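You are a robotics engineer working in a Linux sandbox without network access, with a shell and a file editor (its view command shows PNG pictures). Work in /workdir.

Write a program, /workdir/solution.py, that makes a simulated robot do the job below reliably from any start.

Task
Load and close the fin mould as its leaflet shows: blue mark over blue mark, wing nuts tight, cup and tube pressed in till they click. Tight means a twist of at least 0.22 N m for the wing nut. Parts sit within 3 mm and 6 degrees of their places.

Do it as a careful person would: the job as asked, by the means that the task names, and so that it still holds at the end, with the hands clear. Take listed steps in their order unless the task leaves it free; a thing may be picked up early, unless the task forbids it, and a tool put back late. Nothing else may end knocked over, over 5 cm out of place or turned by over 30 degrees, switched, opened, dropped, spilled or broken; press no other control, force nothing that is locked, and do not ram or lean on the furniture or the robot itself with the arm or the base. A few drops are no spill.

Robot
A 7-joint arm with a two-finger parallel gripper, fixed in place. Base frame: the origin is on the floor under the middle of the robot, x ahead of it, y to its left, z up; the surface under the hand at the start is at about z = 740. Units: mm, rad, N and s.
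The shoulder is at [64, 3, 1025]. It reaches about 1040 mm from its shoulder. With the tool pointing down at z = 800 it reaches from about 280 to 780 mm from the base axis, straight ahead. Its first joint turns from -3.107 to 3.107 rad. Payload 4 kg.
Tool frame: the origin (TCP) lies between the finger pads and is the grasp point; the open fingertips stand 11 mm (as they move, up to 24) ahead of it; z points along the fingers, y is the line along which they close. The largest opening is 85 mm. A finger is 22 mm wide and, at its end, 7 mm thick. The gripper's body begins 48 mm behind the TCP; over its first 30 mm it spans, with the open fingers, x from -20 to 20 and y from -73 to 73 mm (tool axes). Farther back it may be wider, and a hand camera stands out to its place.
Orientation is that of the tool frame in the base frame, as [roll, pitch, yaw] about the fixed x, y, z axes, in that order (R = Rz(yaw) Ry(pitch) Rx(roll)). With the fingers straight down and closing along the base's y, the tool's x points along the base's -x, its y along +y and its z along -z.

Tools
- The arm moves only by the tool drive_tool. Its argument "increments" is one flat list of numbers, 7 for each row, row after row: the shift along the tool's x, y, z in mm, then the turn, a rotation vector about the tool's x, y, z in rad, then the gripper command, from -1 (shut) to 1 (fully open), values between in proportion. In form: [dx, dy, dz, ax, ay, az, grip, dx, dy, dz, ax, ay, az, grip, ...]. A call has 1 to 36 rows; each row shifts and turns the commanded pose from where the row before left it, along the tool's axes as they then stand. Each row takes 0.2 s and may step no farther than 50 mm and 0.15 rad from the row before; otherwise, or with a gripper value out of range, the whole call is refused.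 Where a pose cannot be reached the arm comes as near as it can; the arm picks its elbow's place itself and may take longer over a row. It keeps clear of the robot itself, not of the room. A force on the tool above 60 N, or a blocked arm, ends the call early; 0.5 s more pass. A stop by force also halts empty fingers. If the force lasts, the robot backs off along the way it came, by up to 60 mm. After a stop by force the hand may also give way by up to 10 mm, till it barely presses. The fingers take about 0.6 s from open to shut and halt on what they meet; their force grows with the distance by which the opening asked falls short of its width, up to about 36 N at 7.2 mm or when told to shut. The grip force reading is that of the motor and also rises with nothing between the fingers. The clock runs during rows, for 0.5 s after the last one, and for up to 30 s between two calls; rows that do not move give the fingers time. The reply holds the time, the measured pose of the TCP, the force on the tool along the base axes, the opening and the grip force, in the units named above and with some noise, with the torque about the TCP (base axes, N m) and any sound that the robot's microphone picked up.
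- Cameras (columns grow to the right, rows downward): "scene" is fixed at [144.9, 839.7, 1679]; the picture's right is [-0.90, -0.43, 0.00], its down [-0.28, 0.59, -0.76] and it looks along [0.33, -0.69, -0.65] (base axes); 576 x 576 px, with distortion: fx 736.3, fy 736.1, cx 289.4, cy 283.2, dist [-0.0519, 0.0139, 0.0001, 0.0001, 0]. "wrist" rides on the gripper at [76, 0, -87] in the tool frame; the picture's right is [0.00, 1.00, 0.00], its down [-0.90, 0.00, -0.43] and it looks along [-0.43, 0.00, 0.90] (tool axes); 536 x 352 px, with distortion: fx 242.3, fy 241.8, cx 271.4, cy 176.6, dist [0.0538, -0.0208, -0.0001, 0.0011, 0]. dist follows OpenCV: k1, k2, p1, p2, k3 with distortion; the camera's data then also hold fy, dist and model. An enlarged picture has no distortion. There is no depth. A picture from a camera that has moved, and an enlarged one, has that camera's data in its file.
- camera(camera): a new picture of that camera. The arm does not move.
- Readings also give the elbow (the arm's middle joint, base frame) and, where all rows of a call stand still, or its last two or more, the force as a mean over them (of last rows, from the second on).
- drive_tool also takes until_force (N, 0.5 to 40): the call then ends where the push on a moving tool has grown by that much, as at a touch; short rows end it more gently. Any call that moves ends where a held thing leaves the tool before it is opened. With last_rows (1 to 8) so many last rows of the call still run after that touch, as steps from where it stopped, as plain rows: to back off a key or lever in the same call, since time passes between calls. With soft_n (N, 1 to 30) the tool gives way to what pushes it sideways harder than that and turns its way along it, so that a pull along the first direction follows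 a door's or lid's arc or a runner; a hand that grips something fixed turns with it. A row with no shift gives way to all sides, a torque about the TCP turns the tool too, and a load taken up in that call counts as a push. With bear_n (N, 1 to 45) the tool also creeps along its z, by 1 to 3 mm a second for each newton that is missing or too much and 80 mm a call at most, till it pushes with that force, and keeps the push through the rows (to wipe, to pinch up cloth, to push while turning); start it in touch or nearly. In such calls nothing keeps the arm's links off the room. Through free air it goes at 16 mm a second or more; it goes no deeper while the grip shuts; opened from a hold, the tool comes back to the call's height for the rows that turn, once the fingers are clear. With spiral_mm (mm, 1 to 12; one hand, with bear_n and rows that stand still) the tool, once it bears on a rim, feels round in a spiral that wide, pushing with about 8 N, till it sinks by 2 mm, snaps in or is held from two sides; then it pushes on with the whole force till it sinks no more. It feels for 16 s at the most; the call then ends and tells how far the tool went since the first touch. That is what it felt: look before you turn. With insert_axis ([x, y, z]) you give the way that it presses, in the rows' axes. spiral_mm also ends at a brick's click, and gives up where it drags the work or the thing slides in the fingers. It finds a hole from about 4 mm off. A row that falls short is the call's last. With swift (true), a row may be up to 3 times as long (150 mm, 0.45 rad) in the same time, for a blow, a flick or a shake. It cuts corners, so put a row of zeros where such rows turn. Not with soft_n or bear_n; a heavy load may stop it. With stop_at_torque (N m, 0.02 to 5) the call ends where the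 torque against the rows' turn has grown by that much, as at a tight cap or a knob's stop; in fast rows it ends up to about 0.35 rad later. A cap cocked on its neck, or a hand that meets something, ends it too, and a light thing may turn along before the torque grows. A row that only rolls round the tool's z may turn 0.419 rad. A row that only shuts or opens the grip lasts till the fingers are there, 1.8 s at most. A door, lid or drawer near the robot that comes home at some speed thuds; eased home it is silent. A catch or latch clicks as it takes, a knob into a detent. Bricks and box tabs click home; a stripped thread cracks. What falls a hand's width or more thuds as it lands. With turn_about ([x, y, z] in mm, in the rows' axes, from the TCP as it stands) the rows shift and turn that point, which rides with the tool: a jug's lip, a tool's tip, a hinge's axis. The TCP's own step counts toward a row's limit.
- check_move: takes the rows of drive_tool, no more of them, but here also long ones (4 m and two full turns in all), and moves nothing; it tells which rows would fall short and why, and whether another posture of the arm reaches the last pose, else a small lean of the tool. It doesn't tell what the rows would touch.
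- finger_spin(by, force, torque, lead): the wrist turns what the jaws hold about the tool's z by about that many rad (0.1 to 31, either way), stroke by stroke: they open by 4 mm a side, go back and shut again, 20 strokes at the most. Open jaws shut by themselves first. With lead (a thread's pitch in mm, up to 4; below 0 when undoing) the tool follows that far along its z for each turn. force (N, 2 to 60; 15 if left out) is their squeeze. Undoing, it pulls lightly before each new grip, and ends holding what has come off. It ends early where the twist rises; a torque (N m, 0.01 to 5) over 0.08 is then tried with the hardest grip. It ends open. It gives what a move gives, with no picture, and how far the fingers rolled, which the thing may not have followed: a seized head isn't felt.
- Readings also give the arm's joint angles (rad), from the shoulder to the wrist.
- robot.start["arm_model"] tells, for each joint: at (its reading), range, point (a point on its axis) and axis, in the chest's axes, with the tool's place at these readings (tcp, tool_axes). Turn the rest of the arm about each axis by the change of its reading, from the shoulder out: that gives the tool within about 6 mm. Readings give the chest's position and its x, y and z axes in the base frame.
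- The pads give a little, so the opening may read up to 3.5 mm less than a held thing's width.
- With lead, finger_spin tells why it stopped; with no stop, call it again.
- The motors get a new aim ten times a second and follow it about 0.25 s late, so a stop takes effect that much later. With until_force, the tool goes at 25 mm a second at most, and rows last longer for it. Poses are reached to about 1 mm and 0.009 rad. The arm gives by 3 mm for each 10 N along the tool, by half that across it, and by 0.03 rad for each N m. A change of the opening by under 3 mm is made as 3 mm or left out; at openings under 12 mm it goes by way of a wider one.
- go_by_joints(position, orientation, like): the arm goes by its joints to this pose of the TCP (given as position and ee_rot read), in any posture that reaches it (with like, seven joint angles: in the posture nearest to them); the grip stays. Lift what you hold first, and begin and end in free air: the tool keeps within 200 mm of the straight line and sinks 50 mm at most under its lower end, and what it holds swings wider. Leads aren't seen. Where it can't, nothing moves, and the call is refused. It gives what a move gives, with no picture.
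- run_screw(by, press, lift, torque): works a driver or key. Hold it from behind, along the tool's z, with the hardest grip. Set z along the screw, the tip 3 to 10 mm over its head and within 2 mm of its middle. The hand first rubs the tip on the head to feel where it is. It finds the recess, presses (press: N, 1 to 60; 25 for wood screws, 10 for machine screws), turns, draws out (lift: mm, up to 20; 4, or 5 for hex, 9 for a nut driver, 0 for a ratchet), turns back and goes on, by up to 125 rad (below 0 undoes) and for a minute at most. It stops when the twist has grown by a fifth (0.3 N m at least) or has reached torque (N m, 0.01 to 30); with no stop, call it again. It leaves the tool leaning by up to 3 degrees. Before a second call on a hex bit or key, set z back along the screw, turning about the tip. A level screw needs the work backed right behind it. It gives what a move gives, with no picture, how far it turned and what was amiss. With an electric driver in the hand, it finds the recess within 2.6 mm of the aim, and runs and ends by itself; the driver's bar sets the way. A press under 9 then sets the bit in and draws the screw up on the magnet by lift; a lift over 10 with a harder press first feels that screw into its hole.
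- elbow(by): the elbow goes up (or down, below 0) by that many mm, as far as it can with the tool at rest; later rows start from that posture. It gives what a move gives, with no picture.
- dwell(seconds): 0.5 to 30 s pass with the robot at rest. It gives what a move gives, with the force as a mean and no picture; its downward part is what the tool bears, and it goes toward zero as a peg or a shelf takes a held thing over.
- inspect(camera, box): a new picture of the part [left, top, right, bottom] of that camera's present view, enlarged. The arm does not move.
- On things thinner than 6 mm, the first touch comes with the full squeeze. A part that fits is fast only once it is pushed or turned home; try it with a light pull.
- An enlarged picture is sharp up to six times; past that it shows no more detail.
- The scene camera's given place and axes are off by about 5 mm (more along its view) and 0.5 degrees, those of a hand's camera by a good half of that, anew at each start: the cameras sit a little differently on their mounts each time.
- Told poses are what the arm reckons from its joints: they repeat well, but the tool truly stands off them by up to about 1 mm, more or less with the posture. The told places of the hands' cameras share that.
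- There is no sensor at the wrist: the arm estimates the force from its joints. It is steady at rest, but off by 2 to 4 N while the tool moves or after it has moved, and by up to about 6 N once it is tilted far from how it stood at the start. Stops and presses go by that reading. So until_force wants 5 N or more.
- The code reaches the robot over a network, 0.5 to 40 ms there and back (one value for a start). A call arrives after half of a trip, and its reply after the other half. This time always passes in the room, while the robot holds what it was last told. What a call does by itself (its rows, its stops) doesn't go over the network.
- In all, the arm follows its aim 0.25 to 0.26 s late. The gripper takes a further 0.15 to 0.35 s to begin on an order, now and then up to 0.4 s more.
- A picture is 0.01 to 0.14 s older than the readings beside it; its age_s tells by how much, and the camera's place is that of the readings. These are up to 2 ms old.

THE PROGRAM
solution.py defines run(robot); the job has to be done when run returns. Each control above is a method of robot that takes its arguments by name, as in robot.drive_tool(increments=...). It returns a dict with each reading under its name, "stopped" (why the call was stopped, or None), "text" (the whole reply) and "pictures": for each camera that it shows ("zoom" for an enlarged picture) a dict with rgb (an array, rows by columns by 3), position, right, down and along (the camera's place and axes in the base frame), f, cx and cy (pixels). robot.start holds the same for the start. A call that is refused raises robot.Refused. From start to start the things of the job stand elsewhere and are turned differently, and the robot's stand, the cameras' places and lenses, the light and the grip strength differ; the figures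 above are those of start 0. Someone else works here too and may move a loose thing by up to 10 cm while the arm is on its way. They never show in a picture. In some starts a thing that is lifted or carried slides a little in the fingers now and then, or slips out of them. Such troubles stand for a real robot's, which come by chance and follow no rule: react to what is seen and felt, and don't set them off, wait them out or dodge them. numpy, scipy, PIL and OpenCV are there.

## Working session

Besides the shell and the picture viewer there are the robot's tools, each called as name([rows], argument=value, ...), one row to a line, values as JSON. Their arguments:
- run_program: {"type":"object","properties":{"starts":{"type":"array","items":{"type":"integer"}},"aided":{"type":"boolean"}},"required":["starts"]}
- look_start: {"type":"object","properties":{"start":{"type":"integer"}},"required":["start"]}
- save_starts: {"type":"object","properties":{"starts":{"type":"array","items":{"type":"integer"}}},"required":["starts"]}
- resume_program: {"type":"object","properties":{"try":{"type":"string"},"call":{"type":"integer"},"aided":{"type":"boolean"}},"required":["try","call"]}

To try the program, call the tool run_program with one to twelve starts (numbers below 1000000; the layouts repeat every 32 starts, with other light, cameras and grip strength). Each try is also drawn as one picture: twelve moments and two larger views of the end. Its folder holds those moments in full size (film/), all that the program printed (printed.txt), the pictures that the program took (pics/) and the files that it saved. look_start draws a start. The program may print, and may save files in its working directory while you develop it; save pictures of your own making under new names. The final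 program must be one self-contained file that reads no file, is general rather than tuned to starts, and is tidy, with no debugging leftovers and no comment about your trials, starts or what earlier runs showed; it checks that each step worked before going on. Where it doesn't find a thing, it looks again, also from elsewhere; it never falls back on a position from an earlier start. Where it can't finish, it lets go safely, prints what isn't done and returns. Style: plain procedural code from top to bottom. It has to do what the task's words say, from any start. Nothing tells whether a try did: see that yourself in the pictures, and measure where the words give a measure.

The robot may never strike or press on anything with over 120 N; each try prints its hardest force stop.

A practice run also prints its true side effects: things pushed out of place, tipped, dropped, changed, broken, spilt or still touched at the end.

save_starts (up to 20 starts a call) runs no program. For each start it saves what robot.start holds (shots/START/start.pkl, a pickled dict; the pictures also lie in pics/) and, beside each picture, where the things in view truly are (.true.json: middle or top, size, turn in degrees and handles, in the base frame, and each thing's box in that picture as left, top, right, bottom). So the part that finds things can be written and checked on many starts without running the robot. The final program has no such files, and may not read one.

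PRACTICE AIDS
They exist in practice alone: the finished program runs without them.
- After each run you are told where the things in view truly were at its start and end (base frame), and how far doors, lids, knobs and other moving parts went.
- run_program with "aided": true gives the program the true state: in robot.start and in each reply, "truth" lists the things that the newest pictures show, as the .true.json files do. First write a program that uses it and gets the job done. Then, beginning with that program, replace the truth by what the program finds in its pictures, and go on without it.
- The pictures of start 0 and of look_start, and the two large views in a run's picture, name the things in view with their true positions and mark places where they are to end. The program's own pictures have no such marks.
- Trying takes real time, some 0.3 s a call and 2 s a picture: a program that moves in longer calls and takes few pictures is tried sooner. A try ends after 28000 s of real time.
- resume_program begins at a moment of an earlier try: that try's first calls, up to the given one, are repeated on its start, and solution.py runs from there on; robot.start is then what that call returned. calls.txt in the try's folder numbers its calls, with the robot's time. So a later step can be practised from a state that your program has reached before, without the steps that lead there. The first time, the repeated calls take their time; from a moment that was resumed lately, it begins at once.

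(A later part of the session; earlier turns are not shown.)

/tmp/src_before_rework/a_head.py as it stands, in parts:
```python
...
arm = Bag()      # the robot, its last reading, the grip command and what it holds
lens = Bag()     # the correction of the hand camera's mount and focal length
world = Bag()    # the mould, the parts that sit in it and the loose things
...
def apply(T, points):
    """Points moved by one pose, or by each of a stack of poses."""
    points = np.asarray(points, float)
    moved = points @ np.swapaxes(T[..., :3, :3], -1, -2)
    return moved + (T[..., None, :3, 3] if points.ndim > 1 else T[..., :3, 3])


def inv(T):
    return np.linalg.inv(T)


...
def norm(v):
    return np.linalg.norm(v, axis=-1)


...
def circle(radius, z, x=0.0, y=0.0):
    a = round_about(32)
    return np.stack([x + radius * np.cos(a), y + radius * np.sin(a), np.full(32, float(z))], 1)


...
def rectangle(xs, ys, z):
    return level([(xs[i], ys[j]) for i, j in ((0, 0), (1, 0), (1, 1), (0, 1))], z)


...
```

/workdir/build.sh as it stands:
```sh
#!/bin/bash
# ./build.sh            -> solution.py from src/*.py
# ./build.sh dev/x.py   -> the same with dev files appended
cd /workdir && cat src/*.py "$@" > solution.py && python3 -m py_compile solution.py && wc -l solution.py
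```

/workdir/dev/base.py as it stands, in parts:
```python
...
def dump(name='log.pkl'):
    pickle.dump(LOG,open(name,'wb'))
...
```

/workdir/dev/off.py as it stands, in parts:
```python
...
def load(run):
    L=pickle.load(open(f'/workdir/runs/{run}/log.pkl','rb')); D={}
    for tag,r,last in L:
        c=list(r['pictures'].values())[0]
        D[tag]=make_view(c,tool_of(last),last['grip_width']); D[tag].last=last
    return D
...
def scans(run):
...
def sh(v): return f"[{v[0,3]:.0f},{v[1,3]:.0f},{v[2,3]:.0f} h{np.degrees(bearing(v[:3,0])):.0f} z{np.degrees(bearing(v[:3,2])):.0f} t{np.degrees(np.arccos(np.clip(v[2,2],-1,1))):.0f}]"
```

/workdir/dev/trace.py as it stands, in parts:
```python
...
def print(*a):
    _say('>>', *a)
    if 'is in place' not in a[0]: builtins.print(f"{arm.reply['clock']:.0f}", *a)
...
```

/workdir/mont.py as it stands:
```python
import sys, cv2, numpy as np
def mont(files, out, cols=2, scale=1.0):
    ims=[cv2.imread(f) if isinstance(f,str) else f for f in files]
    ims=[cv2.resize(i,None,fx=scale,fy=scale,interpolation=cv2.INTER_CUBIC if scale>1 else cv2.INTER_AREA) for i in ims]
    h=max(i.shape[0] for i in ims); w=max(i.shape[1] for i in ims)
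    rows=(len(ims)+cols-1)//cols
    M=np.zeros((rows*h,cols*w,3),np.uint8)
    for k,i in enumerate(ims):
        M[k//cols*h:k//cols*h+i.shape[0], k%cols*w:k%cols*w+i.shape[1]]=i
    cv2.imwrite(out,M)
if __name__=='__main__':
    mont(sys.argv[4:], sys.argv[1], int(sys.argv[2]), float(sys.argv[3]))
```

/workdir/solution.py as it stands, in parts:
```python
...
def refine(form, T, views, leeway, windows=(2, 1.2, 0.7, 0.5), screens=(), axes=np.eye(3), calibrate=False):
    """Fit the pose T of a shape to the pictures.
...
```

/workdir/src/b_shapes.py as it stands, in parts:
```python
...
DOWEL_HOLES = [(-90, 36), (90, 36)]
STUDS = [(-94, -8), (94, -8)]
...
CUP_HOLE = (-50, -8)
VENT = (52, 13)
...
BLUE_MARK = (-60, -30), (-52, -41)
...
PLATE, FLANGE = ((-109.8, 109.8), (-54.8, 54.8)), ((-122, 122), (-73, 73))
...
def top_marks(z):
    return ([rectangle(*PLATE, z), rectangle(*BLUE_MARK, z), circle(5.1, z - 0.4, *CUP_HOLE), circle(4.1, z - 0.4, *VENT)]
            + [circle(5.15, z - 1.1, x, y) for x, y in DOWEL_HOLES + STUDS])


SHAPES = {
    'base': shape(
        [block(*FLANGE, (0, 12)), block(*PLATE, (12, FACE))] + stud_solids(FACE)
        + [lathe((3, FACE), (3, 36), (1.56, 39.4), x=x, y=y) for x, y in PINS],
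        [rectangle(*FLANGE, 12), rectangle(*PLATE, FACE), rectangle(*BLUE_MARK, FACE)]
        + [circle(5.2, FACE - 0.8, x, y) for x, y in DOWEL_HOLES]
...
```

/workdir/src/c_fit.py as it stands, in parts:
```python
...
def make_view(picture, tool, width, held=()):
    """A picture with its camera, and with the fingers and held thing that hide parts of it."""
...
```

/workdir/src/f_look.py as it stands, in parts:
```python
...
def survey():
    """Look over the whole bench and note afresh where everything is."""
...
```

```bash
cd /workdir && cat dev/trace.py dev/collect.py dev/data.py dev/off.py dev/t12.py dev/t23.py tr.sh; ls runs
```

```text
# ================================================================ DEV TRACE (not part of the final program)
import pickle, time, traceback, builtins
np.set_printoptions(suppress=True, linewidth=220, precision=2)
_depth = [0]; _views = []; _shots = [0]
_tracefile = open('trace.txt', 'w')
def _say(*a): builtins.print(f"{arm.reply['clock']:6.1f}" + '  ' * _depth[0], *a, file=_tracefile, flush=True)
def print(*a):
    _say('>>', *a)
    if 'is in place' not in a[0]: builtins.print(f"{arm.reply['clock']:.0f}", *a)
def _short(v):
    if isinstance(v, np.ndarray) and v.shape == (4, 4):
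        return f"[{v[0,3]:.1f},{v[1,3]:.1f},{v[2,3]:.1f} h{np.degrees(bearing(v[:3,0])):.0f} t{np.degrees(np.arccos(min(1,abs(v[2,2])))):.1f}]"
    if isinstance(v, Bag):
        if hasattr(v, 'cost'): return f"way(c{v.cost:.2f} w{v.width} o{v.opening} pick{_short(v.start@v.grip)} place{_short(v.goal@v.grip)})"
        return getattr(v, 'kind', 'bag') + (_short(v.T) if hasattr(v, 'T') else '')
    if isinstance(v, (float, np.floating)): return f'{v:.2f}'
    if isinstance(v, (list, tuple, np.ndarray)): return '..'
    return str(v)
def _wrap(name, after=None):
    f = globals()[name]
    def g(*a, **k):
        head = name + '(' + ','.join(_short(x) for x in a) + ')'
        _depth[0] += 1
        try: r = f(*a, **k)
        finally: _depth[0] -= 1
        _say(head, '->', _short(r), after(r, *a) if after else '')
        return r
    globals()[name] = g
def _state(*a):
    r = arm.reply
    return f"{_short(arm.tool)} F{r['contact_force']} Tz{r['ft_torque'][2]} w{arm.width} q{np.round(r['joint angles'],1)[[2,5,6]]}" + (' CLICK' if arm.clicked else '')
_quality = quality; _lastq = [None]; _qs = []
def quality(form, T, views, screens=()):
    q = _quality(form, T, views, screens); _lastq[0] = (form, T, views, screens, q); _qs.append(q); return q
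def _overlay(tag, form=None, T=None):
    f, t, views, screens, q = _lastq[0]
    form, T = form or f, t if T is None else T
    v = views[-1]; im = np.ascontiguousarray(v.rgb[:, :, ::-1]).astype(np.uint8)
    P, N = edges(form, T, v, screens)
    for u in project(v, P) if len(P) else []: cv2.circle(im, (int(u[0] * 16), int(u[1] * 16)), 12, (0, 255, 0), -1, cv2.LINE_AA, 4)
    q = _quality(form, T, [v], screens); _shots[0] += 1
    cv2.putText(im, f"{_shots[0]} {tag} t{arm.reply['clock']:.0f} q{q:.2f}", (4, 16), 0, .55, (255, 255, 0), 1, cv2.LINE_AA)
    cv2.imwrite(f'o{_shots[0]:03d}_{tag}.jpg', im)
    return f'q{q:.2f} n{len(P)} #{_shots[0]}'
def _failing(name):
    f = globals()[name]
    def g(*a, **k):
        try: return f(*a, **k)
        except Trouble:
            _say(name, 'FAILED', _overlay(name + '_failed')); raise
    globals()[name] = g
_failing('recheck'); _failing('measure_load')
_wrap('recheck', lambda r, t, *a: _overlay('recheck'))
_wrap('measure_load', lambda r, *a: f"{arm.held.T[:3,3]} z{arm.held.T[:3,2]} x{arm.held.T[:3,0]} w{arm.width} " + _overlay('load', None, arm.tool @ arm.held.T))
_wrap('fit_mould', lambda r, *a: _short(world.mould) + ' ' + _overlay('mould'))
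_wrap('find_in_seat', lambda r, s: (f'dz {r[2,3]-BENCH-s.seat[2,3]:.1f} proud {proud(s,r):.1f} ' if r is not None else '') + _overlay('seat', None, r))
_wrap('aim'); _wrap('unwind'); _wrap('calibrate', lambda *a: f'{lens.mount[:3,3]} {np.degrees(turn_of(lens.mount))} {lens.scale:.4f}')
_wrap('survey', lambda *a: ' '.join(_short(t) for t in world.loose) + ' leaflet ' + ' '.join(_short(T) for f, T in world.leaflet))
_wrap('plan_move', lambda r, *a: '' if r.direct else 'VIA'); _wrap('put_down')
_wrap('lower', lambda *a: _state())
_wrap('sink', lambda r, s, *a: f'left {way_left(s):.1f}')
for _n in ('start_thread', 'twist_felt', 'tighten', 'press', 'take'): _wrap(_n, _state)
_note = note; _detail = open('detail.txt', 'w'); _named = set('take put_down travel glide settle lower jaws aim sink start_thread press tighten twist_felt let_go examine find_in_seat scan calibrate unwind clear_hand'.split())
def note(reply):
    _note(reply)
    _detail.write(f"{reply['clock']:6.1f} {'/'.join(f.name for f in traceback.extract_stack()[:-1] if f.name in _named)} {_state()} g{reply['gripper_force']} {(reply['stopped'] or '')[:60]}\n"); _detail.flush()
    odd = [l for l in reply['text'].splitlines() if l.split(':')[0] not in ('clock', 'position', 'ee_rot', 'contact_force', 'ft_torque', 'grip_width', 'gripper_force', 'joint angles', 'elbow', 'chest position', 'chest axes', 'mean force', "joints allow a turn about the tool's z of") and 'as much as was asked' not in l and reply['clock'] > 0]
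    if odd: _say('!!', ' | '.join(odd)[:200], _state())
_scan = scan; _scans = []
def scan():
    views = _scan()
    _scans.append([dict(rgb=v.rgb.astype(np.uint8), told=v.told, f=v.f, centre=v.centre, tool=v.screens[0][1]) for v in views])
    pickle.dump((_scans, lens.mount, lens.scale), open('scans.pkl', 'wb'))
    return views
_run = run
def run(robot):
    try: _run(robot)
    except Exception: builtins.print(traceback.format_exc())
    pickle.dump((_scans, lens.mount, lens.scale), open('scans.pkl', 'wb'))


# ================================================================ DEV COLLECT (aided)
NAMES = dict(dowel='steel dowel', bush='brass bush', core='green fin core', top='mould top', nut='wing nut', cup='red pouring cup', tube='white vent tube')
_log = []; _last_truth = [None]
def _record(pic, tag, truth):
    _log.append(dict(png=cv2.imencode('.png', pic['rgb'])[1], pic={k: v for k, v in pic.items() if k != 'rgb'}, tool=arm.tool, width=arm.width, clock=arm.reply['clock'], tag=tag,
                     held=(arm.held.kind, arm.held.T) if arm.held else None, truth=truth, mould=world.mould, done=[(s.kind, s.seat) for s in world.done],
                     loose=[(t.kind, t.T) for t in world.loose], lens=(lens.mount, lens.scale), joints=arm.reply['joint angles']))
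def photo(box, with_load=True):
    reply = arm.robot.inspect(camera='wrist', box=[float(edge) for edge in box])
    picture = reply['pictures']['zoom']; _last_truth[0] = reply.get('truth')
    names = [f.name for f in traceback.extract_stack()[:-1] if f.name[0] not in '_<' and f.name not in ('g', 'look', 'run', 'do_step')]
    if 'scan' not in names: _record(picture, '/'.join(names[-3:]), reply.get('truth'))
    held = [(SHAPES[arm.held.kind], arm.tool @ arm.held.T)] if arm.held and with_load else []
    return make_view(picture, arm.tool, arm.width, held)
def _held_truth(truth):
    c = [t for t in truth or [] if t['name'] == NAMES[arm.held.kind]]
    if not c: return None
    t = min(c, key=lambda t: norm(np.array(t['centre']) - arm.tool[:3, 3]))
    return apply(inv(arm.tool), t['centre']), t
_note2 = note
def note(reply):
    _note2(reply)
    if getattr(arm, 'held', None) and reply.get('truth'):
        h = _held_truth(reply['truth'])
        if h:
            T = arm.tool @ arm.held.T
            _detail.write(f"{reply['clock']:6.1f}    TRUTH {arm.held.kind} in tool {h[0]} belief {apply(arm.held.T, SHAPES[arm.held.kind].middle)} tilt {h[1]['tilt']} vs {np.degrees(np.arccos(np.clip(T[2,2],-1,1))):.0f} yaw {h[1]['yaw']}\n")
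_scene = [None]
def _scene_zoom(point, radius):
    c = arm.robot.start['pictures']['scene']; d = point - np.array(c['position'])
    x, y, z = (d @ np.array(c[k]) for k in ('right', 'down', 'along'))
    u = np.array([c['cx'], c['cy']]) + c['f'] * np.array([x, y]) / z; half = max(48, radius * c['f'] / z)
    u = np.clip(u, half, 576 - half)
    reply = arm.robot.inspect(camera='scene', box=[float(v) for v in (*(u - half), *(u + half))])
    _record(reply['pictures']['zoom'], 'scene', reply.get('truth'))
def measure_load(may_have_slid=True):
    form = SHAPES[arm.held.kind]
    T = arm.tool @ arm.held.T
    view = look(apply(T, form.middle), min(form.radius + 10, 100), with_load=False)
    h = _held_truth(_last_truth[0])
    fit = refine([(form, np.eye(4))], T, [view], (0.3, 0.4, 0.1, 0.004, 0.004, 0.02), axes=arm.tool)
    word = ''
    if not may_have_slid: arm.held.c0 = h[0] if h else None
    elif h is not None and arm.held.c0 is not None:
        tilt = np.degrees(np.arccos(np.clip(T[2, 2], -1, 1)))
        if norm(h[0] - arm.held.c0) > 2.4 or abs(abs(h[1]['tilt'] - 90) - abs(tilt - 90)) > 3:
            word = f'SLID by {h[0] - arm.held.c0} tilt {h[1]["tilt"]} vs {tilt:.0f}'
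            builtins.print(f"{arm.reply['clock']:.0f}", arm.held.kind, word)
            G = pose(arm.tool[:3, :3] @ ((h[0] - arm.held.c0) * (1, 0, 1))) @ T; m = apply(G, form.middle)
            swung = [about(m, pose(turn=arm.tool[:3, 1] * a)) @ G for a in np.arange(-.6, .61, .02)]
            swung = [S for S in swung if abs(abs(np.degrees(np.arccos(np.clip(S[2, 2], -1, 1))) - 90) - abs(h[1]['tilt'] - 90)) < 1.5] or [G]
            G = slide_search(form, swung, [view], 1, 1.0, plane=arm.tool[:3, (0, 2)].T)[0]
            fit = refine([(form, np.eye(4))], G, [view], (0.7, 0.5, 0.5, 0.01, 0.01, 0.03), axes=arm.tool)
            arm.held.c0 = h[0]
            _scene_zoom(apply(fit, form.middle), form.radius + 20)
    quality(form, fit, [view])
    arm.held.T = inv(arm.tool) @ fit
    _say('measure_load', arm.held.kind, arm.held.T[:3, 3], 'z', arm.held.T[:3, 2], 'truth-belief', h[0] - apply(arm.held.T, form.middle) if h else None, word, _overlay('load'))
_run2 = run
def run(robot):
    _run2(robot)
    pickle.dump(_log, open('log.pkl', 'wb'))
exec(open('/workdir/dev/off.py').read())
NAMES = dict(dowel='steel dowel', bush='brass bush', core='green fin core', top='mould top', nut='wing nut', cup='red pouring cup', tube='white vent tube')
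def records(run):
    L=pickle.load(open(f'/workdir/runs/{run}/log.pkl','rb'))
    return [Bag(run=run,i=i,**d) for i,d in enumerate(L)]
def view_of(r, with_load=False):
    lens.mount,lens.scale=r.lens
    pic=dict(r.pic); pic['rgb']=cv2.imdecode(r.png,cv2.IMREAD_COLOR)
    held=[(SHAPES[r.held[0]], r.tool@r.held[1])] if r.held and with_load else []
    return make_view(pic,r.tool,r.width,held)
def true_centre(r,kind,near):
    c=[t for t in r.truth if t['name']==NAMES.get(kind,kind)]
    if not c: return None
    return min(c,key=lambda t:norm(np.array(t['centre'])-near))
RUNS=[f'015_start{s}' for s in (0,1,2,6,9,18)]
def save(im,name): cv2.imwrite(f'/workdir/v/{name}.png',im); return f'/workdir/v/{name}.png'
def label(im,text): cv2.putText(im,text,(4,16),0,.55,(255,255,0),1,cv2.LINE_AA); return im
def grid(ims,cols,name,k=1):
    h=max(i.shape[0] for i in ims); w=max(i.shape[1] for i in ims)
    ims=[cv2.copyMakeBorder(i,0,h-i.shape[0],0,w-i.shape[1],0) for i in ims]
    ims+= [np.zeros_like(ims[0])]*(-len(ims)%cols)
    g=np.vstack([np.hstack(ims[i:i+cols]) for i in range(0,len(ims),cols)])
    return save(cv2.resize(g,None,fx=k,fy=k,interpolation=cv2.INTER_AREA),name)
import glob, pickle, sys, time
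sys.path.insert(0,'/workdir')
from mont import mont
for f in sorted(glob.glob('/workdir/src/*.py')): exec(compile(open(f).read(),f,'exec'))
np.set_printoptions(suppress=True, linewidth=200, precision=3)
lens.mount=np.eye(4); lens.scale=1.0
def tool_of(r):
    T=np.eye(4); T[:3,:3]=Rotation.from_euler('xyz',r['ee_rot']).as_matrix(); T[:3,3]=r['position']; return T
def load(run):
    L=pickle.load(open(f'/workdir/runs/{run}/log.pkl','rb')); D={}
    for tag,r,last in L:
        c=list(r['pictures'].values())[0]
        D[tag]=make_view(c,tool_of(last),last['grip_width']); D[tag].last=last
    return D
def truth(s): return pickle.load(open(f'/workdir/runs/012_start{s}/truth.pkl','rb'))
def draw(view,parts,screens=(),k=2,im=None,col=(0,255,0)):
    if im is None: im=cv2.resize(np.ascontiguousarray(view.rgb[:,:,::-1]).astype(np.uint8),None,fx=k,fy=k,interpolation=cv2.INTER_CUBIC)
    for form,T in parts:
        P,N=edges(form,T,view,[*screens,*(p for p in parts if p[1] is not T)])
        if len(P)==0: continue
        for u in (project(view,P)+.5)*k-.5: cv2.circle(im,(int(round(u[0]*16)),int(round(u[1]*16))),16,col,-1,cv2.LINE_AA,4)
    return im
I4=np.eye(4)
STARTS=(1,3,4,6,9,14)
def scans(run):
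    S,m,s=pickle.load(open(f'/workdir/runs/{run}/scans.pkl','rb')); lens.mount,lens.scale=m,s; out=[]
    for scan_ in S:
        vs=[]
        for d in scan_:
            T=d['told']; pic=dict(rgb=d['rgb'],right=T[:3,0],down=T[:3,1],along=T[:3,2],position=T[:3,3],f=d['f'],cx=d['centre'][0],cy=d['centre'][1])
            vs.append(make_view(pic,d['tool'],85))
        out.append(vs)
    return out
def sh(v): return f"[{v[0,3]:.0f},{v[1,3]:.0f},{v[2,3]:.0f} h{np.degrees(bearing(v[:3,0])):.0f} z{np.degrees(bearing(v[:3,2])):.0f} t{np.degrees(np.arccos(np.clip(v[2,2],-1,1))):.0f}]"
from off import *
# offline survey replay: t12.py run [scan index]
S=scans(sys.argv[1]); 
for sv in S[int(sys.argv[2]):int(sys.argv[2])+1] if len(sys.argv)>2 else S:
    world.mould=None; world.loose=[]; world.done=[]; world.clutter=[]; world.mirages=[]; world.calibrated=True
    scan=lambda: sv
    import off; off.scan=scan
    t=time.time(); survey(); print(sh(world.mould),[(t.kind,sh(t.T)) for t in world.loose],time.time()-t)
exec(open('/workdir/dev/data.py').read())
kinds=sys.argv[1].split(','); ims=[]; runs=[f'015_start{s}' for s in sys.argv[2].split(',')] if len(sys.argv)>2 else RUNS
for run in runs:
    line=''
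    for r in records(run):
        if not r.tag.endswith('measure_load') or r.held[0] not in kinds: continue
        kind=r.held[0]; form=SHAPES[kind]; first='take' in r.tag
        v=view_of(r); arm.tool,arm.width=r.tool,r.width
        if first: H=r.held[1]
        t0=time.time(); q,T=fit_load(form,r.tool@H,v,not first); dt=time.time()-t0
        H2=inv(r.tool)@T; tr=true_centre(r,kind,r.tool[:3,3]); tc=apply(inv(r.tool),tr['centre'])
        if first: H0,c0=H2,tc; print(line); line=f'{run[9:]:>2} {kind:5} {r.clock:4.0f} grasp{(apply(H2,form.middle)-apply(H,form.middle)).round(1)} q{q:.2f} |'
        else: line+=f' est{(apply(H2,form.middle)-apply(H0,form.middle)).round(1)[[0,2]]} a{np.degrees(turn_of(H2@inv(H0))[1]):.0f} tru{(tc-c0).round(0)[[0,2]]} q{q:.2f};'
        H=H2
        im=draw(v,[(form,T)],k=1); c=project(v,apply(T,form.middle)).astype(int)
        if form.radius<50: im=im[:,max(0,c[0]-130):c[0]+130].copy()
        ims.append(label(im,f'{run[4:]} {r.clock:.0f} q{q:.2f}'))
    print(line)
print(dt); print(grid(ims[:32],8,'inhand',.8))
#!/bin/bash
# tr.sh run t0 t1 [file] [width]
awk -v a=$2 -v b=$3 '$1>=a && $1<=b' /workdir/runs/$1/${4:-trace}.txt | cut -c1-${5:-200}
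002_start0
003_start0
004_start0
005_start0
006_start0
007_start0
008_start0
009_start0
010_start0
011_start0
012_start1
012_start14
012_start3
012_start4
012_start6
012_start9
013_start3
013_start4
014_start0
014_start1
014_start14
014_start18
014_start2
014_start4
014_start6
014_start9
015_start0
015_start1
015_start18
015_start2
015_start6
015_start9
```

```bash
cd /workdir && python3 - <<'E'
import re
p='src/b_shapes.py'; s=open(p).read()
s=s.replace("""    return ([rectangle(*PLATE, z), rectangle(*BLUE_MARK, z), circle(5.1, z - 0.4, *CUP_HOLE), circle(4.1, z - 0.4, *VENT)]
            + [circle(5.15, z - 1.1, x, y) for x, y in DOWEL_HOLES + STUDS])""","""    return ([rectangle(*PLATE, z), rectangle(*BLUE_MARK, z)]
            + [circle(5.1, z - 0.4, *CUP_HOLE), circle(4.1, z - 0.4, *VENT)]
            + [circle(5.15, z - 1.1, x, y) for x, y in DOWEL_HOLES + STUDS])""")
open(p,'w').write(s)
p='dev/off.py'; s=open(p).read()
s=s.replace("lens.mount=np.eye(4); lens.scale=1.0\n","""lens.mount=np.eye(4); lens.scale=1.0
def cam_of(pic):
    C=np.eye(4); C[:3]=np.stack([pic[k] for k in ('right','down','along','position')],1); return C
""")
s=s.replace("""    S,m,s=pickle.load(open(f'/workdir/runs/{run}/scans.pkl','rb')); lens.mount,lens.scale=m,s; out=[]
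""","""    S,m,s=pickle.load(open(f'/workdir/runs/{run}/scans.pkl','rb')); lens.mount,lens.scale=m,s; out=[]
""")
s=s.replace("            vs.append(make_view(pic,d['tool'],85))","            lens.nominal=inv(d['tool'])@T; vs.append(make_view(pic,d['tool'],85))")
open(p,'w').write(s)
p='dev/data.py'; s=open(p).read()
s=s.replace("    return make_view(pic,r.tool,r.width,held)","    lens.nominal=getattr(r,'nominal',None) if hasattr(r,'nominal') else inv(r.tool)@cam_of(pic)\n    return make_view(pic,r.tool,r.width,held)")
open(p,'w').write(s)
E
cat > dev/t12.py <<'E'
exec(open('/workdir/dev/off.py').read())
# offline survey replay: t12.py run  [done kinds per later scan, comma separated count of steps done]
for run in sys.argv[1].split(','):
    S=scans(run); print(run,len(S),'scans')
    world.mould=None; world.scans=0; world.first_views=[]
    world.done, world.loose, world.leaflet, world.obstacles, world.mirages = [], [], [], [], []
    calibrate=lambda v: None
    for sv in S[:1]:
        scan=lambda: sv
        t=time.time(); survey(); print(sh(world.mould),' '.join(t.kind+sh(t.T) for t in world.loose),'leaflet',[sh(T) for f,T in world.leaflet],f'{time.time()-t:.1f}s')
E
python3 dev/t12.py 015_start0,015_start1,015_start2,015_start6,015_start9,015_start18,014_start4,014_start14,013_start3
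```

```text
015_start0 2 scans
[557,44,740 h-9 z-47 t0] top[606,222,740 h5 z123 t0] core[514,-338,740 h116 z88 t0] cup[615,-185,755 h72 z-13 t90] tube[704,-299,750 h-21 z150 t0] block[704,-279,740 h-90 z138 t0] nut[626,-282,740 h11 z-47 t0] nut[790,-378,740 h63 z-144 t0] bush[731,-108,740 h-20 z-3 t0] bush[785,-184,740 h-6 z-18 t0] dowel[531,-173,740 h-27 z-132 t0] dowel[747,21,740 h-69 z-27 t0] leaflet ['[864,-78,740 h-5 z0 t0]'] 11.0s
015_start1 6 scans
[640,110,740 h161 z-43 t0] top[617,408,740 h-123 z-11 t0] core[467,-162,740 h-148 z58 t0] cup[654,-285,756 h179 z-90 t90] tube[708,-176,750 h-15 z165 t0] block[717,-158,740 h-117 z-175 t0] nut[563,-165,740 h26 z108 t0] nut[586,-83,740 h-89 z167 t0] bush[460,23,740 h-71 z63 t0] bush[434,-21,740 h-55 z51 t0] dowel[428,30,740 h55 z-151 t0] dowel[509,-37,740 h81 z-76 t0] leaflet ['[810,-98,740 h-7 z0 t0]'] 10.4s
015_start2 1 scans
[571,61,740 h-180 z-62 t0] top[587,352,740 h-76 z79 t0] core[534,-143,740 h148 z-133 t0] cup[738,-231,757 h-123 z10 t91] tube[705,-191,750 h-19 z119 t0] block[705,-171,740 h-91 z148 t0] nut[493,-232,740 h131 z8 t0] nut[639,-157,740 h71 z-165 t0] bush[543,-222,740 h85 z-171 t0] bush[745,25,740 h-14 z-21 t0] dowel[728,-41,740 h-48 z-29 t0] dowel[762,-273,740 h7 z19 t0] leaflet ['[832,-113,740 h-8 z0 t0]'] 11.7s
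015_start6 3 scans
[553,96,740 h-16 z31 t0] top[516,346,740 h-168 z157 t0] core[529,-172,740 h-133 z-148 t0] cup[739,-340,757 h27 z11 t89] tube[742,-222,750 h-21 z132 t0] block[739,-202,740 h-84 z143 t0] nut[630,-338,740 h-92 z165 t0] nut[802,-19,740 h2 z-133 t0] bush[492,-362,740 h-20 z38 t0] bush[501,-328,740 h65 z-161 t0] dowel[546,-86,740 h60 z-149 t0] dowel[648,-151,740 h-38 z-76 t0] leaflet ['[880,-26,740 h-2 z0 t0]'] 9.4s
015_start9 2 scans
[605,53,740 h-177 z-31 t0] top[446,249,740 h22 z64 t0] core[430,-410,740 h121 z122 t0] cup[739,-146,755 h-101 z173 t90] tube[609,-361,750 h6 z-172 t0] block[603,-342,740 h-72 z174 t0] nut[583,-199,740 h72 z149 t0] nut[511,-349,740 h97 z-2 t0] bush[567,-121,740 h-89 z76 t0] bush[442,-137,740 h-78 z54 t0] dowel[502,-204,740 h34 z-134 t0] dowel[458,-263,740 h57 z180 t0] leaflet ['[810,-61,740 h-4 z0 t0]'] 9.5s
015_start18 3 scans
[680,15,740 h-31 z57 t0] top[564,353,740 h27 z-94 t0] core[447,-313,740 h-7 z31 t0] cup[745,-183,756 h35 z90 t90] tube[706,-247,750 h2 z162 t0] block[705,-227,740 h-90 z135 t0] nut[525,-230,740 h11 z58 t0] nut[820,-165,740 h87 z81 t0] bush[517,-165,740 h29 z71 t0] bush[637,-353,740 h-45 z55 t0] dowel[403,-178,740 h71 z-104 t0] dowel[642,-206,740 h-68 z-20 t0] leaflet ['[876,-13,740 h-1 z0 t0]'] 11.5s
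014_start4 6 scans
[472,96,740 h101 z89 t0] top[556,409,740 h-78 z88 t0] core[408,-231,740 h-16 z-74 t0] cup[616,-8,757 h72 z12 t89] tube[655,-147,750 h-5 z-114 t0] block[655,-127,740 h-90 z-160 t0] nut[579,-216,740 h21 z115 t0] nut[632,94,740 h34 z-180 t0] bush[465,-65,740 h11 z22 t0] bush[629,145,740 h-32 z61 t0] dowel[521,-140,740 h-54 z-160 t0] dowel[620,239,740 h-62 z-44 t0] leaflet ['[701,-183,740 h-15 z0 t0]'] 15.6s
014_start14 1 scans
[534,74,740 h-108 z25 t0] top[478,358,740 h52 z65 t0] core[350,-85,740 h102 z124 t0] cup[589,-276,764 h77 z-122 t101] tube[605,-197,750 h-41 z163 t0] block[605,-177,740 h-90 z165 t0] nut[496,-209,740 h1 z91 t0] nut[459,-101,740 h27 z-179 t0] bush[345,-136,740 h-3 z-180 t0] bush[459,-305,740 h34 z122 t0] dowel[403,-298,740 h-36 z174 t0] dowel[560,-114,740 h-74 z-164 t0] leaflet ['[682,156,740 h13 z0 t0]'] 13.3s
013_start3 2 scans
[490,72,740 h-91 z-86 t0] top[426,397,740 h145 z134 t0] core[349,-81,740 h-89 z162 t0] cup[510,-192,756 h-69 z-68 t89] tube[618,-208,750 h-42 z59 t0] block[620,-188,740 h-98 z134 t0] nut[467,-97,740 h-9 z81 t0] nut[352,-1,740 h28 z-37 t0] bush[436,-184,740 h30 z148 t0] bush[628,136,740 h-35 z22 t0] dowel[426,-137,740 h23 z-79 t0] dowel[618,-44,740 h-72 z-32 t0] leaflet ['[718,142,740 h11 z0 t0]'] 13.3s
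```

```bash
cd /workdir && cat > dev/collect.py <<'E'


# ================================================================ DEV COLLECT (records pictures; logs truth when aided, never uses it)
NAMES = dict(dowel='steel dowel', bush='brass bush', core='green fin core', top='mould top', nut='wing nut', cup='red pouring cup', tube='white vent tube')
_log = []; _last_truth = [None]; _surveys = []
def _things(): return dict(mould=world.mould, done=[(s.kind, s.seat) for s in world.done], loose=[(t.kind, t.T) for t in world.loose], mirages=list(world.mirages))
def _record(pic, tag, truth):
    _log.append(dict(png=cv2.imencode('.png', pic['rgb'])[1], pic={k: v for k, v in pic.items() if k != 'rgb'}, tool=arm.tool, width=arm.width, clock=arm.reply['clock'], tag=tag,
                     held=(arm.held.kind, arm.held.T) if arm.held else None, truth=truth, nominal=lens.nominal, lens=(lens.mount, lens.scale), joints=arm.reply['joint angles'], **_things()))
def photo(box, with_load=True):
    reply = arm.robot.inspect(camera='wrist', box=[float(edge) for edge in box])
    picture = reply['pictures']['zoom']; _last_truth[0] = reply.get('truth')
    names = [f.name for f in traceback.extract_stack()[:-1] if f.name[0] not in '_<' and f.name not in ('g', 'look', 'run', 'do_step')]
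    if 'scan' not in names: _record(picture, '/'.join(names[-3:]), reply.get('truth'))
    held = [(SHAPES[arm.held.kind], arm.tool @ arm.held.T)] if arm.held and with_load else []
    return make_view(picture, arm.tool, arm.width, held)
_survey2 = survey
def survey():
    _surveys.append(_things()); _survey2()
_note2 = note
def note(reply):
    _note2(reply)
    if getattr(arm, 'held', None) and reply.get('truth'):
        c = [t for t in reply['truth'] if t['name'] == NAMES[arm.held.kind]]
        if c:
            t = min(c, key=lambda t: norm(np.array(t['centre']) - arm.tool[:3, 3])); T = arm.tool @ arm.held.T
            _detail.write(f"{reply['clock']:6.1f}    TRUTH {arm.held.kind} in tool {apply(inv(arm.tool), t['centre'])} belief {apply(arm.held.T, SHAPES[arm.held.kind].middle)} tilt {t['tilt']} vs {np.degrees(np.arccos(np.clip(T[2,2],-1,1))):.0f} yaw {t['yaw']}\n")
_run2 = run
def run(robot):
    _run2(robot)
    pickle.dump(_log, open('log.pkl', 'wb')); pickle.dump(_surveys, open('surveys.pkl', 'wb'))
E
./build.sh dev/trace.py dev/collect.py
```

```text
1557 solution.py
```

run_program(starts=[0,1,2,4])

```text
start 0: the program ran to its end; ended at 77 s after 78 calls; force stops 0; side effects: none; picture: runs/016_start0/film.png
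truly, at the start (base frame, mm): fin mould middle [557.0, 45.0, 770.0], turned -9.0 degrees; steel dowel middle [747.0, 23.0, 758.0], turned -100.0 degrees; steel dowel middle [532.0, -172.0, 758.0], turned 136.0 degrees; brass bush middle [731.0, -106.0, 749.0], turned 168.0 degrees; brass bush middle [785.0, -183.0, 749.0], turned -48.0 degrees; green fin core middle [494.0, -294.0, 749.0], turned 116.0 degrees; mould top middle [606.0, 224.0, 764.0], turned 6.0 degrees; wing nut middle [792.0, -377.0, 751.0], turned 68.0 degrees; wing nut middle [627.0, -280.0, 751.0], turned 11.0 degrees; red pouring cup middle [636.0, -188.0, 755.0], turned 77.0 degrees; white vent tube middle [705.0, -298.0, 775.0], turned -90.0 degrees
truly, at the end (base frame, mm): fin mould middle [557.0, 45.0, 770.0], turned -9.0 degrees; steel dowel middle [747.0, 23.0, 758.0], turned -100.0 degrees; steel dowel middle [475.0, 95.0, 776.0], turned 164.0 degrees; brass bush middle [731.0, -106.0, 749.0], turned 168.0 degrees; brass bush middle [785.0, -183.0, 749.0], turned -48.0 degrees; green fin core middle [494.0, -294.0, 749.0], turned 116.0 degrees; mould top middle [606.0, 224.0, 764.0], turned 6.0 degrees; wing nut middle [627.0, -280.0, 751.0], turned 11.0 degrees
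truly, parts that move: brown mailer left inner wall turns from 90 (shut) to 0 (open) degrees: 0 at the start, 0 to 0 on the way, 0 at the end; brown mailer left wall top turns from 90 (shut) to 0 (open) degrees: 0 at the start, 0 to 0 on the way, 0 at the end; brown mailer left outer wall turns from 90 (shut) to 0 (open) degrees: -0 at the start, -0 to -0 on the way, -0 at the end
Traceback (most recent call last):
  File "solution.py", line 1524, in run
    try: _run(robot)
         ~~~~^^^^^^^
  File "solution.py", line 1437, in run
    do_step(step)
    ~~~~~~~^^^^^^
  File "solution.py", line 1371, in do_step
    T = find_in_seat(step)
  File "solution.py", line 1471, in g
    try: r = f(*a, **k)
             ~^^^^^^^^^
  File "solution.py", line 1285, in find_in_seat
    fits = [refine(form, T, views, (1, 1, 2, 0.03, 0.03, 0.1), (3, 2, 1.2, 0.7, 0.5)[form.radius < 50:], screens)
                                                               ~~~~~~~~~~~~~~~~~~~~~^^^^^^^^^^^^^^^^^^^
TypeError: slice indices must be integers or None or have an __index__ method

start 1: the program ran to its end; ended at 75 s after 79 calls; force stops 0; side effects: none; picture: runs/016_start1/film.png
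truly, at the start (base frame, mm): fin mould middle [640.0, 109.0, 770.0], turned 161.0 degrees; steel dowel middle [509.0, -38.0, 758.0], turned -146.0 degrees; steel dowel middle [428.0, 28.0, 758.0], turned -132.0 degrees; brass bush middle [434.0, -22.0, 749.0], turned -84.0 degrees; brass bush middle [460.0, 22.0, 749.0], turned 2.0 degrees; green fin core middle [427.0, -190.0, 749.0], turned -147.0 degrees; mould top middle [617.0, 407.0, 764.0], turned -123.0 degrees; wing nut middle [562.0, -167.0, 751.0], turned -154.0 degrees; wing nut middle [586.0, -85.0, 751.0], turned -89.0 degrees; red pouring cup middle [654.0, -306.0, 755.0], turned 0.0 degrees; white vent tube middle [708.0, -177.0, 775.0], turned -117.0 degrees
truly, at the end (base frame, mm): fin mould middle [640.0, 109.0, 770.0], turned 161.0 degrees; steel dowel middle [714.0, 45.0, 776.0], turned -138.0 degrees; steel dowel middle [428.0, 28.0, 758.0], turned -132.0 degrees; brass bush middle [434.0, -22.0, 749.0], turned -84.0 degrees; brass bush middle [460.0, 22.0, 749.0], turned 2.0 degrees; green fin core middle [427.0, -190.0, 749.0], turned -147.0 degrees; mould top middle [617.0, 407.0, 764.0], turned -123.0 degrees; wing nut middle [562.0, -167.0, 751.0], turned -154.0 degrees; wing nut middle [586.0, -85.0, 751.0], turned -89.0 degrees; red pouring cup middle [654.0, -306.0, 755.0], turned 0.0 degrees; white vent tube middle [708.0, -177.0, 775.0], turned -117.0 degrees; fin mould leaflet middle [926.0, 58.0, 873.0], turned -97.0 degrees; drilled block middle [716.0, -161.0, 749.0], turned -117.0 degrees
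truly, parts that move: brown mailer left inner wall turns from 90 (shut) to 0 (open) degrees: 0 at the start, 0 to 0 on the way, 0 at the end; brown mailer left wall top turns from 90 (shut) to 0 (open) degrees: 0 at the start, 0 to 0 on the way, 0 at the end; brown mailer left outer wall turns from 90 (shut) to 0 (open) degrees: -0 at the start, -0 to -0 on the way, -0 at the end
Traceback (most recent call last):
  File "solution.py", line 1524, in run
    try: _run(robot)
         ~~~~^^^^^^^
  File "solution.py", line 1437, in run
    do_step(step)
    ~~~~~~~^^^^^^
  File "solution.py", line 1371, in do_step
    T = find_in_seat(step)
  File "solution.py", line 1471, in g
    try: r = f(*a, **k)
             ~^^^^^^^^^
  File "solution.py", line 1285, in find_in_seat
    fits = [refine(form, T, views, (1, 1, 2, 0.03, 0.03, 0.1), (3, 2, 1.2, 0.7, 0.5)[form.radius < 50:], screens)
                                                               ~~~~~~~~~~~~~~~~~~~~~^^^^^^^^^^^^^^^^^^^
TypeError: slice indices must be integers or None or have an __index__ method

start 2: the program ran to its end; ended at 72 s after 77 calls; force stops 0; side effects: none; picture: runs/016_start2/film.png
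truly, at the start (base frame, mm): fin mould middle [571.0, 60.0, 770.0], turned -180.0 degrees; steel dowel middle [761.0, -273.0, 758.0], turned 166.0 degrees; steel dowel middle [728.0, -41.0, 758.0], turned 112.0 degrees; brass bush middle [543.0, -222.0, 749.0], turned -87.0 degrees; brass bush middle [744.0, 25.0, 749.0], turned -168.0 degrees; green fin core middle [494.0, -119.0, 749.0], turned 148.0 degrees; mould top middle [586.0, 351.0, 764.0], turned -75.0 degrees; wing nut middle [639.0, -157.0, 751.0], turned -109.0 degrees; wing nut middle [493.0, -233.0, 751.0], turned -49.0 degrees; red pouring cup middle [758.0, -228.0, 755.0], turned 100.0 degrees; white vent tube middle [704.0, -192.0, 775.0], turned -91.0 degrees
truly, at the end (base frame, mm): fin mould middle [571.0, 60.0, 770.0], turned -180.0 degrees; steel dowel middle [761.0, -273.0, 758.0], turned 166.0 degrees; steel dowel middle [661.0, 25.0, 776.0], turned 118.0 degrees; brass bush middle [543.0, -222.0, 749.0], turned -87.0 degrees; brass bush middle [744.0, 25.0, 749.0], turned -168.0 degrees; green fin core middle [494.0, -119.0, 749.0], turned 148.0 degrees; mould top middle [586.0, 351.0, 764.0], turned -75.0 degrees; wing nut middle [639.0, -157.0, 751.0], turned -109.0 degrees; wing nut middle [493.0, -233.0, 751.0], turned -49.0 degrees; red pouring cup middle [758.0, -228.0, 755.0], turned 100.0 degrees; white vent tube middle [704.0, -192.0, 775.0], turned -91.0 degrees; drilled block middle [704.0, -174.0, 749.0], turned -91.0 degrees; fin mould leaflet middle [936.0, -52.0, 873.0], turned -98.0 degrees
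truly, parts that move: brown mailer left inner wall turns from 90 (shut) to 0 (open) degrees: 0 at the start, 0 to 0 on the way, 0 at the end; brown mailer left wall top turns from 90 (shut) to 0 (open) degrees: 0 at the start, 0 to 0 on the way, 0 at the end; brown mailer left outer wall turns from 90 (shut) to 0 (open) degrees: -0 at the start, -0 to -0 on the way, -0 at the end
Traceback (most recent call last):
  File "solution.py", line 1524, in run
    try: _run(robot)
         ~~~~^^^^^^^
  File "solution.py", line 1437, in run
    do_step(step)
    ~~~~~~~^^^^^^
  File "solution.py", line 1371, in do_step
    T = find_in_seat(step)
  File "solution.py", line 1471, in g
    try: r = f(*a, **k)
             ~^^^^^^^^^
  File "solution.py", line 1285, in find_in_seat
    fits = [refine(form, T, views, (1, 1, 2, 0.03, 0.03, 0.1), (3, 2, 1.2, 0.7, 0.5)[form.radius < 50:], screens)
                                                               ~~~~~~~~~~~~~~~~~~~~~^^^^^^^^^^^^^^^^^^^
TypeError: slice indices must be integers or None or have an __index__ method

start 4: the program ran to its end; ended at 86 s after 78 calls; force stops 0; side effects: none; picture: runs/016_start4/film.png
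truly, at the start (base frame, mm): fin mould middle [473.0, 95.0, 770.0], turned 101.0 degrees; steel dowel middle [620.0, 238.0, 758.0], turned 83.0 degrees; steel dowel middle [521.0, -141.0, 758.0], turned 174.0 degrees; brass bush middle [629.0, 144.0, 749.0], turned -111.0 degrees; brass bush middle [466.0, -65.0, 749.0], turned 64.0 degrees; green fin core middle [456.0, -245.0, 749.0], turned -15.0 degrees; mould top middle [556.0, 408.0, 764.0], turned -78.0 degrees; wing nut middle [579.0, -216.0, 751.0], turned -158.0 degrees; wing nut middle [632.0, 92.0, 751.0], turned -146.0 degrees; red pouring cup middle [636.0, -5.0, 755.0], turned 102.0 degrees; white vent tube middle [655.0, -148.0, 775.0], turned -90.0 degrees; drilled block middle [655.0, -130.0, 749.0], turned -90.0 degrees; zinc anode middle [465.0, -330.0, 748.0], turned -10.0 degrees; black cleat middle [585.0, -330.0, 748.0], turned 5.0 degrees
truly, at the end (base frame, mm): fin mould middle [473.0, 95.0, 770.0], turned 101.0 degrees; steel dowel middle [620.0, 238.0, 758.0], turned 83.0 degrees; steel dowel middle [455.0, 0.0, 776.0], turned -127.0 degrees; brass bush middle [629.0, 144.0, 749.0], turned -111.0 degrees; brass bush middle [466.0, -65.0, 749.0], turned 64.0 degrees; green fin core middle [456.0, -245.0, 749.0], turned -15.0 degrees; mould top middle [556.0, 408.0, 764.0], turned -78.0 degrees; wing nut middle [579.0, -216.0, 751.0], turned -158.0 degrees; wing nut middle [632.0, 92.0, 751.0], turned -146.0 degrees; red pouring cup middle [636.0, -5.0, 755.0], turned 102.0 degrees; white vent tube middle [655.0, -148.0, 775.0], turned -90.0 degrees; drilled block middle [655.0, -130.0, 749.0], turned -90.0 degrees; zinc anode middle [465.0, -330.0, 748.0], turned -10.0 degrees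; fin mould leaflet middle [843.0, -2.0, 873.0], turned -104.0 degrees
truly, parts that move: brown mailer left inner wall turns from 90 (shut) to 0 (open) degrees: 0 at the start, 0 to 0 on the way, 0 at the end; brown mailer left wall top turns from 90 (shut) to 0 (open) degrees: 0 at the start, 0 to 0 on the way, 0 at the end; brown mailer left outer wall turns from 90 (shut) to 0 (open) degrees: -0 at the start, -0 to -0 on the way, -0 at the end; brown mailer left back ear turns from 90 (shut) to 0 (open) degrees: 0 at the start, 0 to 0 on the way, 0 at the end
Traceback (most recent call last):
  File "solution.py", line 1524, in run
    try: _run(robot)
         ~~~~^^^^^^^
  File "solution.py", line 1437, in run
    do_step(step)
    ~~~~~~~^^^^^^
  File "solution.py", line 1371, in do_step
    T = find_in_seat(step)
  File "solution.py", line 1471, in g
    try: r = f(*a, **k)
             ~^^^^^^^^^
  File "solution.py", line 1285, in find_in_seat
    fits = [refine(form, T, views, (1, 1, 2, 0.03, 0.03, 0.1), (3, 2, 1.2, 0.7, 0.5)[form.radius < 50:], screens)
                                                               ~~~~~~~~~~~~~~~~~~~~~^^^^^^^^^^^^^^^^^^^
TypeError: slice indices must be integers or None or have an __index__ method
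```

```bash
cd /workdir && python3 - <<'E'
p='src/g_job.py'; s=open(p).read()
s=s.replace("""    fits = [refine(form, T, views, (1, 1, 2, 0.03, 0.03, 0.1), (3, 2, 1.2, 0.7, 0.5)[form.radius < 50:], screens)
""","""    windows = (3, 2, 1.2, 0.7, 0.5) if form.radius > 50 else (2, 1.2, 0.7, 0.5)
    fits = [refine(form, T, views, (1, 1, 2, 0.03, 0.03, 0.1), windows, screens)
""")
open(p,'w').write(s)
E
./build.sh dev/trace.py dev/collect.py; python3 -m pyflakes solution.py 2>&1 | head; cat runs/016_start4/trace.txt | cut -c1-220
```

```text
1558 solution.py
python3.13: No module named pyflakes
  15.8 unwind() -> None 
  47.6   calibrate(..) -> None [2.58 0.5  3.9 ] [ 0.23  0.09 -0.08] 0.9931
  47.6 survey() -> None top[556.5,408.0,740.0 h-78 t0.0] core[408.6,-232.8,740.0 h-16 t0.0] cup[617.0,-8.6,756.7 h-30 t88.9] tube[655.4,-147.8,750.0 h-7 t0.0] block[655.4,-127.7,740.0 h-90 t0.0] nut[579.5,-216.7,740.0 h2
  47.6 plan_move(dowel[521.2,-140.8,740.0 h-3 t0.0],..,False,3.20) -> way(c0.21 w10 o24 pick[521.2,-140.8,781.6 h-93 t0.0] place[454.6,-0.4,799.6 h-34 t0.0]) 
  62.9   recheck(dowel[521.2,-140.8,740.0 h-93 t0.0],..,6) -> None q0.64 n65 #1
  66.9   lower(36.95,7,5) -> False [520.5,-140.5,781.5 h-93 t0.1] F[0.7, 0.4, 0.0] Tz-0.06 w24.3 q[ 0.7  0.9 -0.7]
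  71.7   measure_load() -> None [ 0.16  0.07 41.51] z[ 0. -0. -1.] x[ 1. -0.  0.] w9.9 q0.58 n41 #2
  71.7 take(dowel[521.2,-140.8,740.0 h-3 t0.0],way(c0.21 w10 o24 pick[521.2,-140.8,781.6 h-93 t0.0] place[454.6,-0.4,799.6 h-34 t0.0]),..) -> None [520.8,-140.2,781.5 h-93 t0.1] F[0.9, -0.1, 0.5] Tz-0.04 w9.9 q[ 0.7  0.9
  75.3   measure_load() -> None [ 0.25  0.06 41.51] z[ 0. -0. -1.] x[ 1. -0.  0.] w9.9 q0.54 n40 #3
  75.3   fit_mould(..) -> True [472.5,94.9,740.0 h101 t0.0] q0.77 n301 #4
  78.4 aim(dowel,0,0) -> None 
  80.6   lower(19.99,6) -> True [453.8,0.0,799.7 h-34 t0.4] F[1.4, 0.7, -0.2] Tz-0.02 w9.9 q[ 0.5  0.6 -0.1]
  80.6 sink(dowel) -> True left 0.2
  86.4   fit_mould(..,..) -> True [472.8,94.6,740.0 h101 t0.0] q0.64 n305 #5
```

run_program(starts=[0])

```text
start 0: the program ran to its end; ended at 974 s after 734 calls; force stops 0; side effects: none; picture: runs/017_start0/film.png
truly, at the start (base frame, mm): fin mould middle [557.0, 45.0, 770.0], turned -9.0 degrees; steel dowel middle [747.0, 23.0, 758.0], turned -100.0 degrees; steel dowel middle [532.0, -172.0, 758.0], turned 136.0 degrees; brass bush middle [731.0, -106.0, 749.0], turned 168.0 degrees; brass bush middle [785.0, -183.0, 749.0], turned -48.0 degrees; green fin core middle [494.0, -294.0, 749.0], turned 116.0 degrees; mould top middle [606.0, 224.0, 764.0], turned 6.0 degrees; wing nut middle [792.0, -377.0, 751.0], turned 68.0 degrees; wing nut middle [627.0, -280.0, 751.0], turned 11.0 degrees; red pouring cup middle [636.0, -188.0, 755.0], turned 77.0 degrees; white vent tube middle [705.0, -298.0, 775.0], turned -90.0 degrees
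truly, at the end (base frame, mm): fin mould middle [556.0, 45.0, 770.0], turned -9.0 degrees; steel dowel middle [651.0, 65.0, 776.0], turned -43.0 degrees; steel dowel middle [473.0, 94.0, 776.0], turned 159.0 degrees; mould top middle [556.0, 44.0, 798.0], turned -9.0 degrees; wing nut middle [647.0, 21.0, 803.0], turned -99.0 degrees; wing nut middle [462.0, 52.0, 803.0], turned 101.0 degrees; red pouring cup middle [505.0, 44.0, 804.0], turned 65.0 degrees; white vent tube middle [609.0, 48.0, 809.0], turned -67.0 degrees; drilled block middle [704.0, -263.0, 749.0], turned -90.0 degrees; fin mould leaflet middle [956.0, -87.0, 873.0], turned -95.0 degrees
truly, parts that move: brown mailer left inner wall turns from 90 (shut) to 0 (open) degrees: 0 at the start, 0 to 0 on the way, 0 at the end; brown mailer left wall top turns from 90 (shut) to 0 (open) degrees: 0 at the start, 0 to 0 on the way, 0 at the end; brown mailer left outer wall turns from 90 (shut) to 0 (open) degrees: -0 at the start, -0 to -0 on the way, -0 at the end
754 At the tube: the tube slipped out of the fingers
871 At the tube: the tube does not go in
974 The mould is loaded and closed.
```

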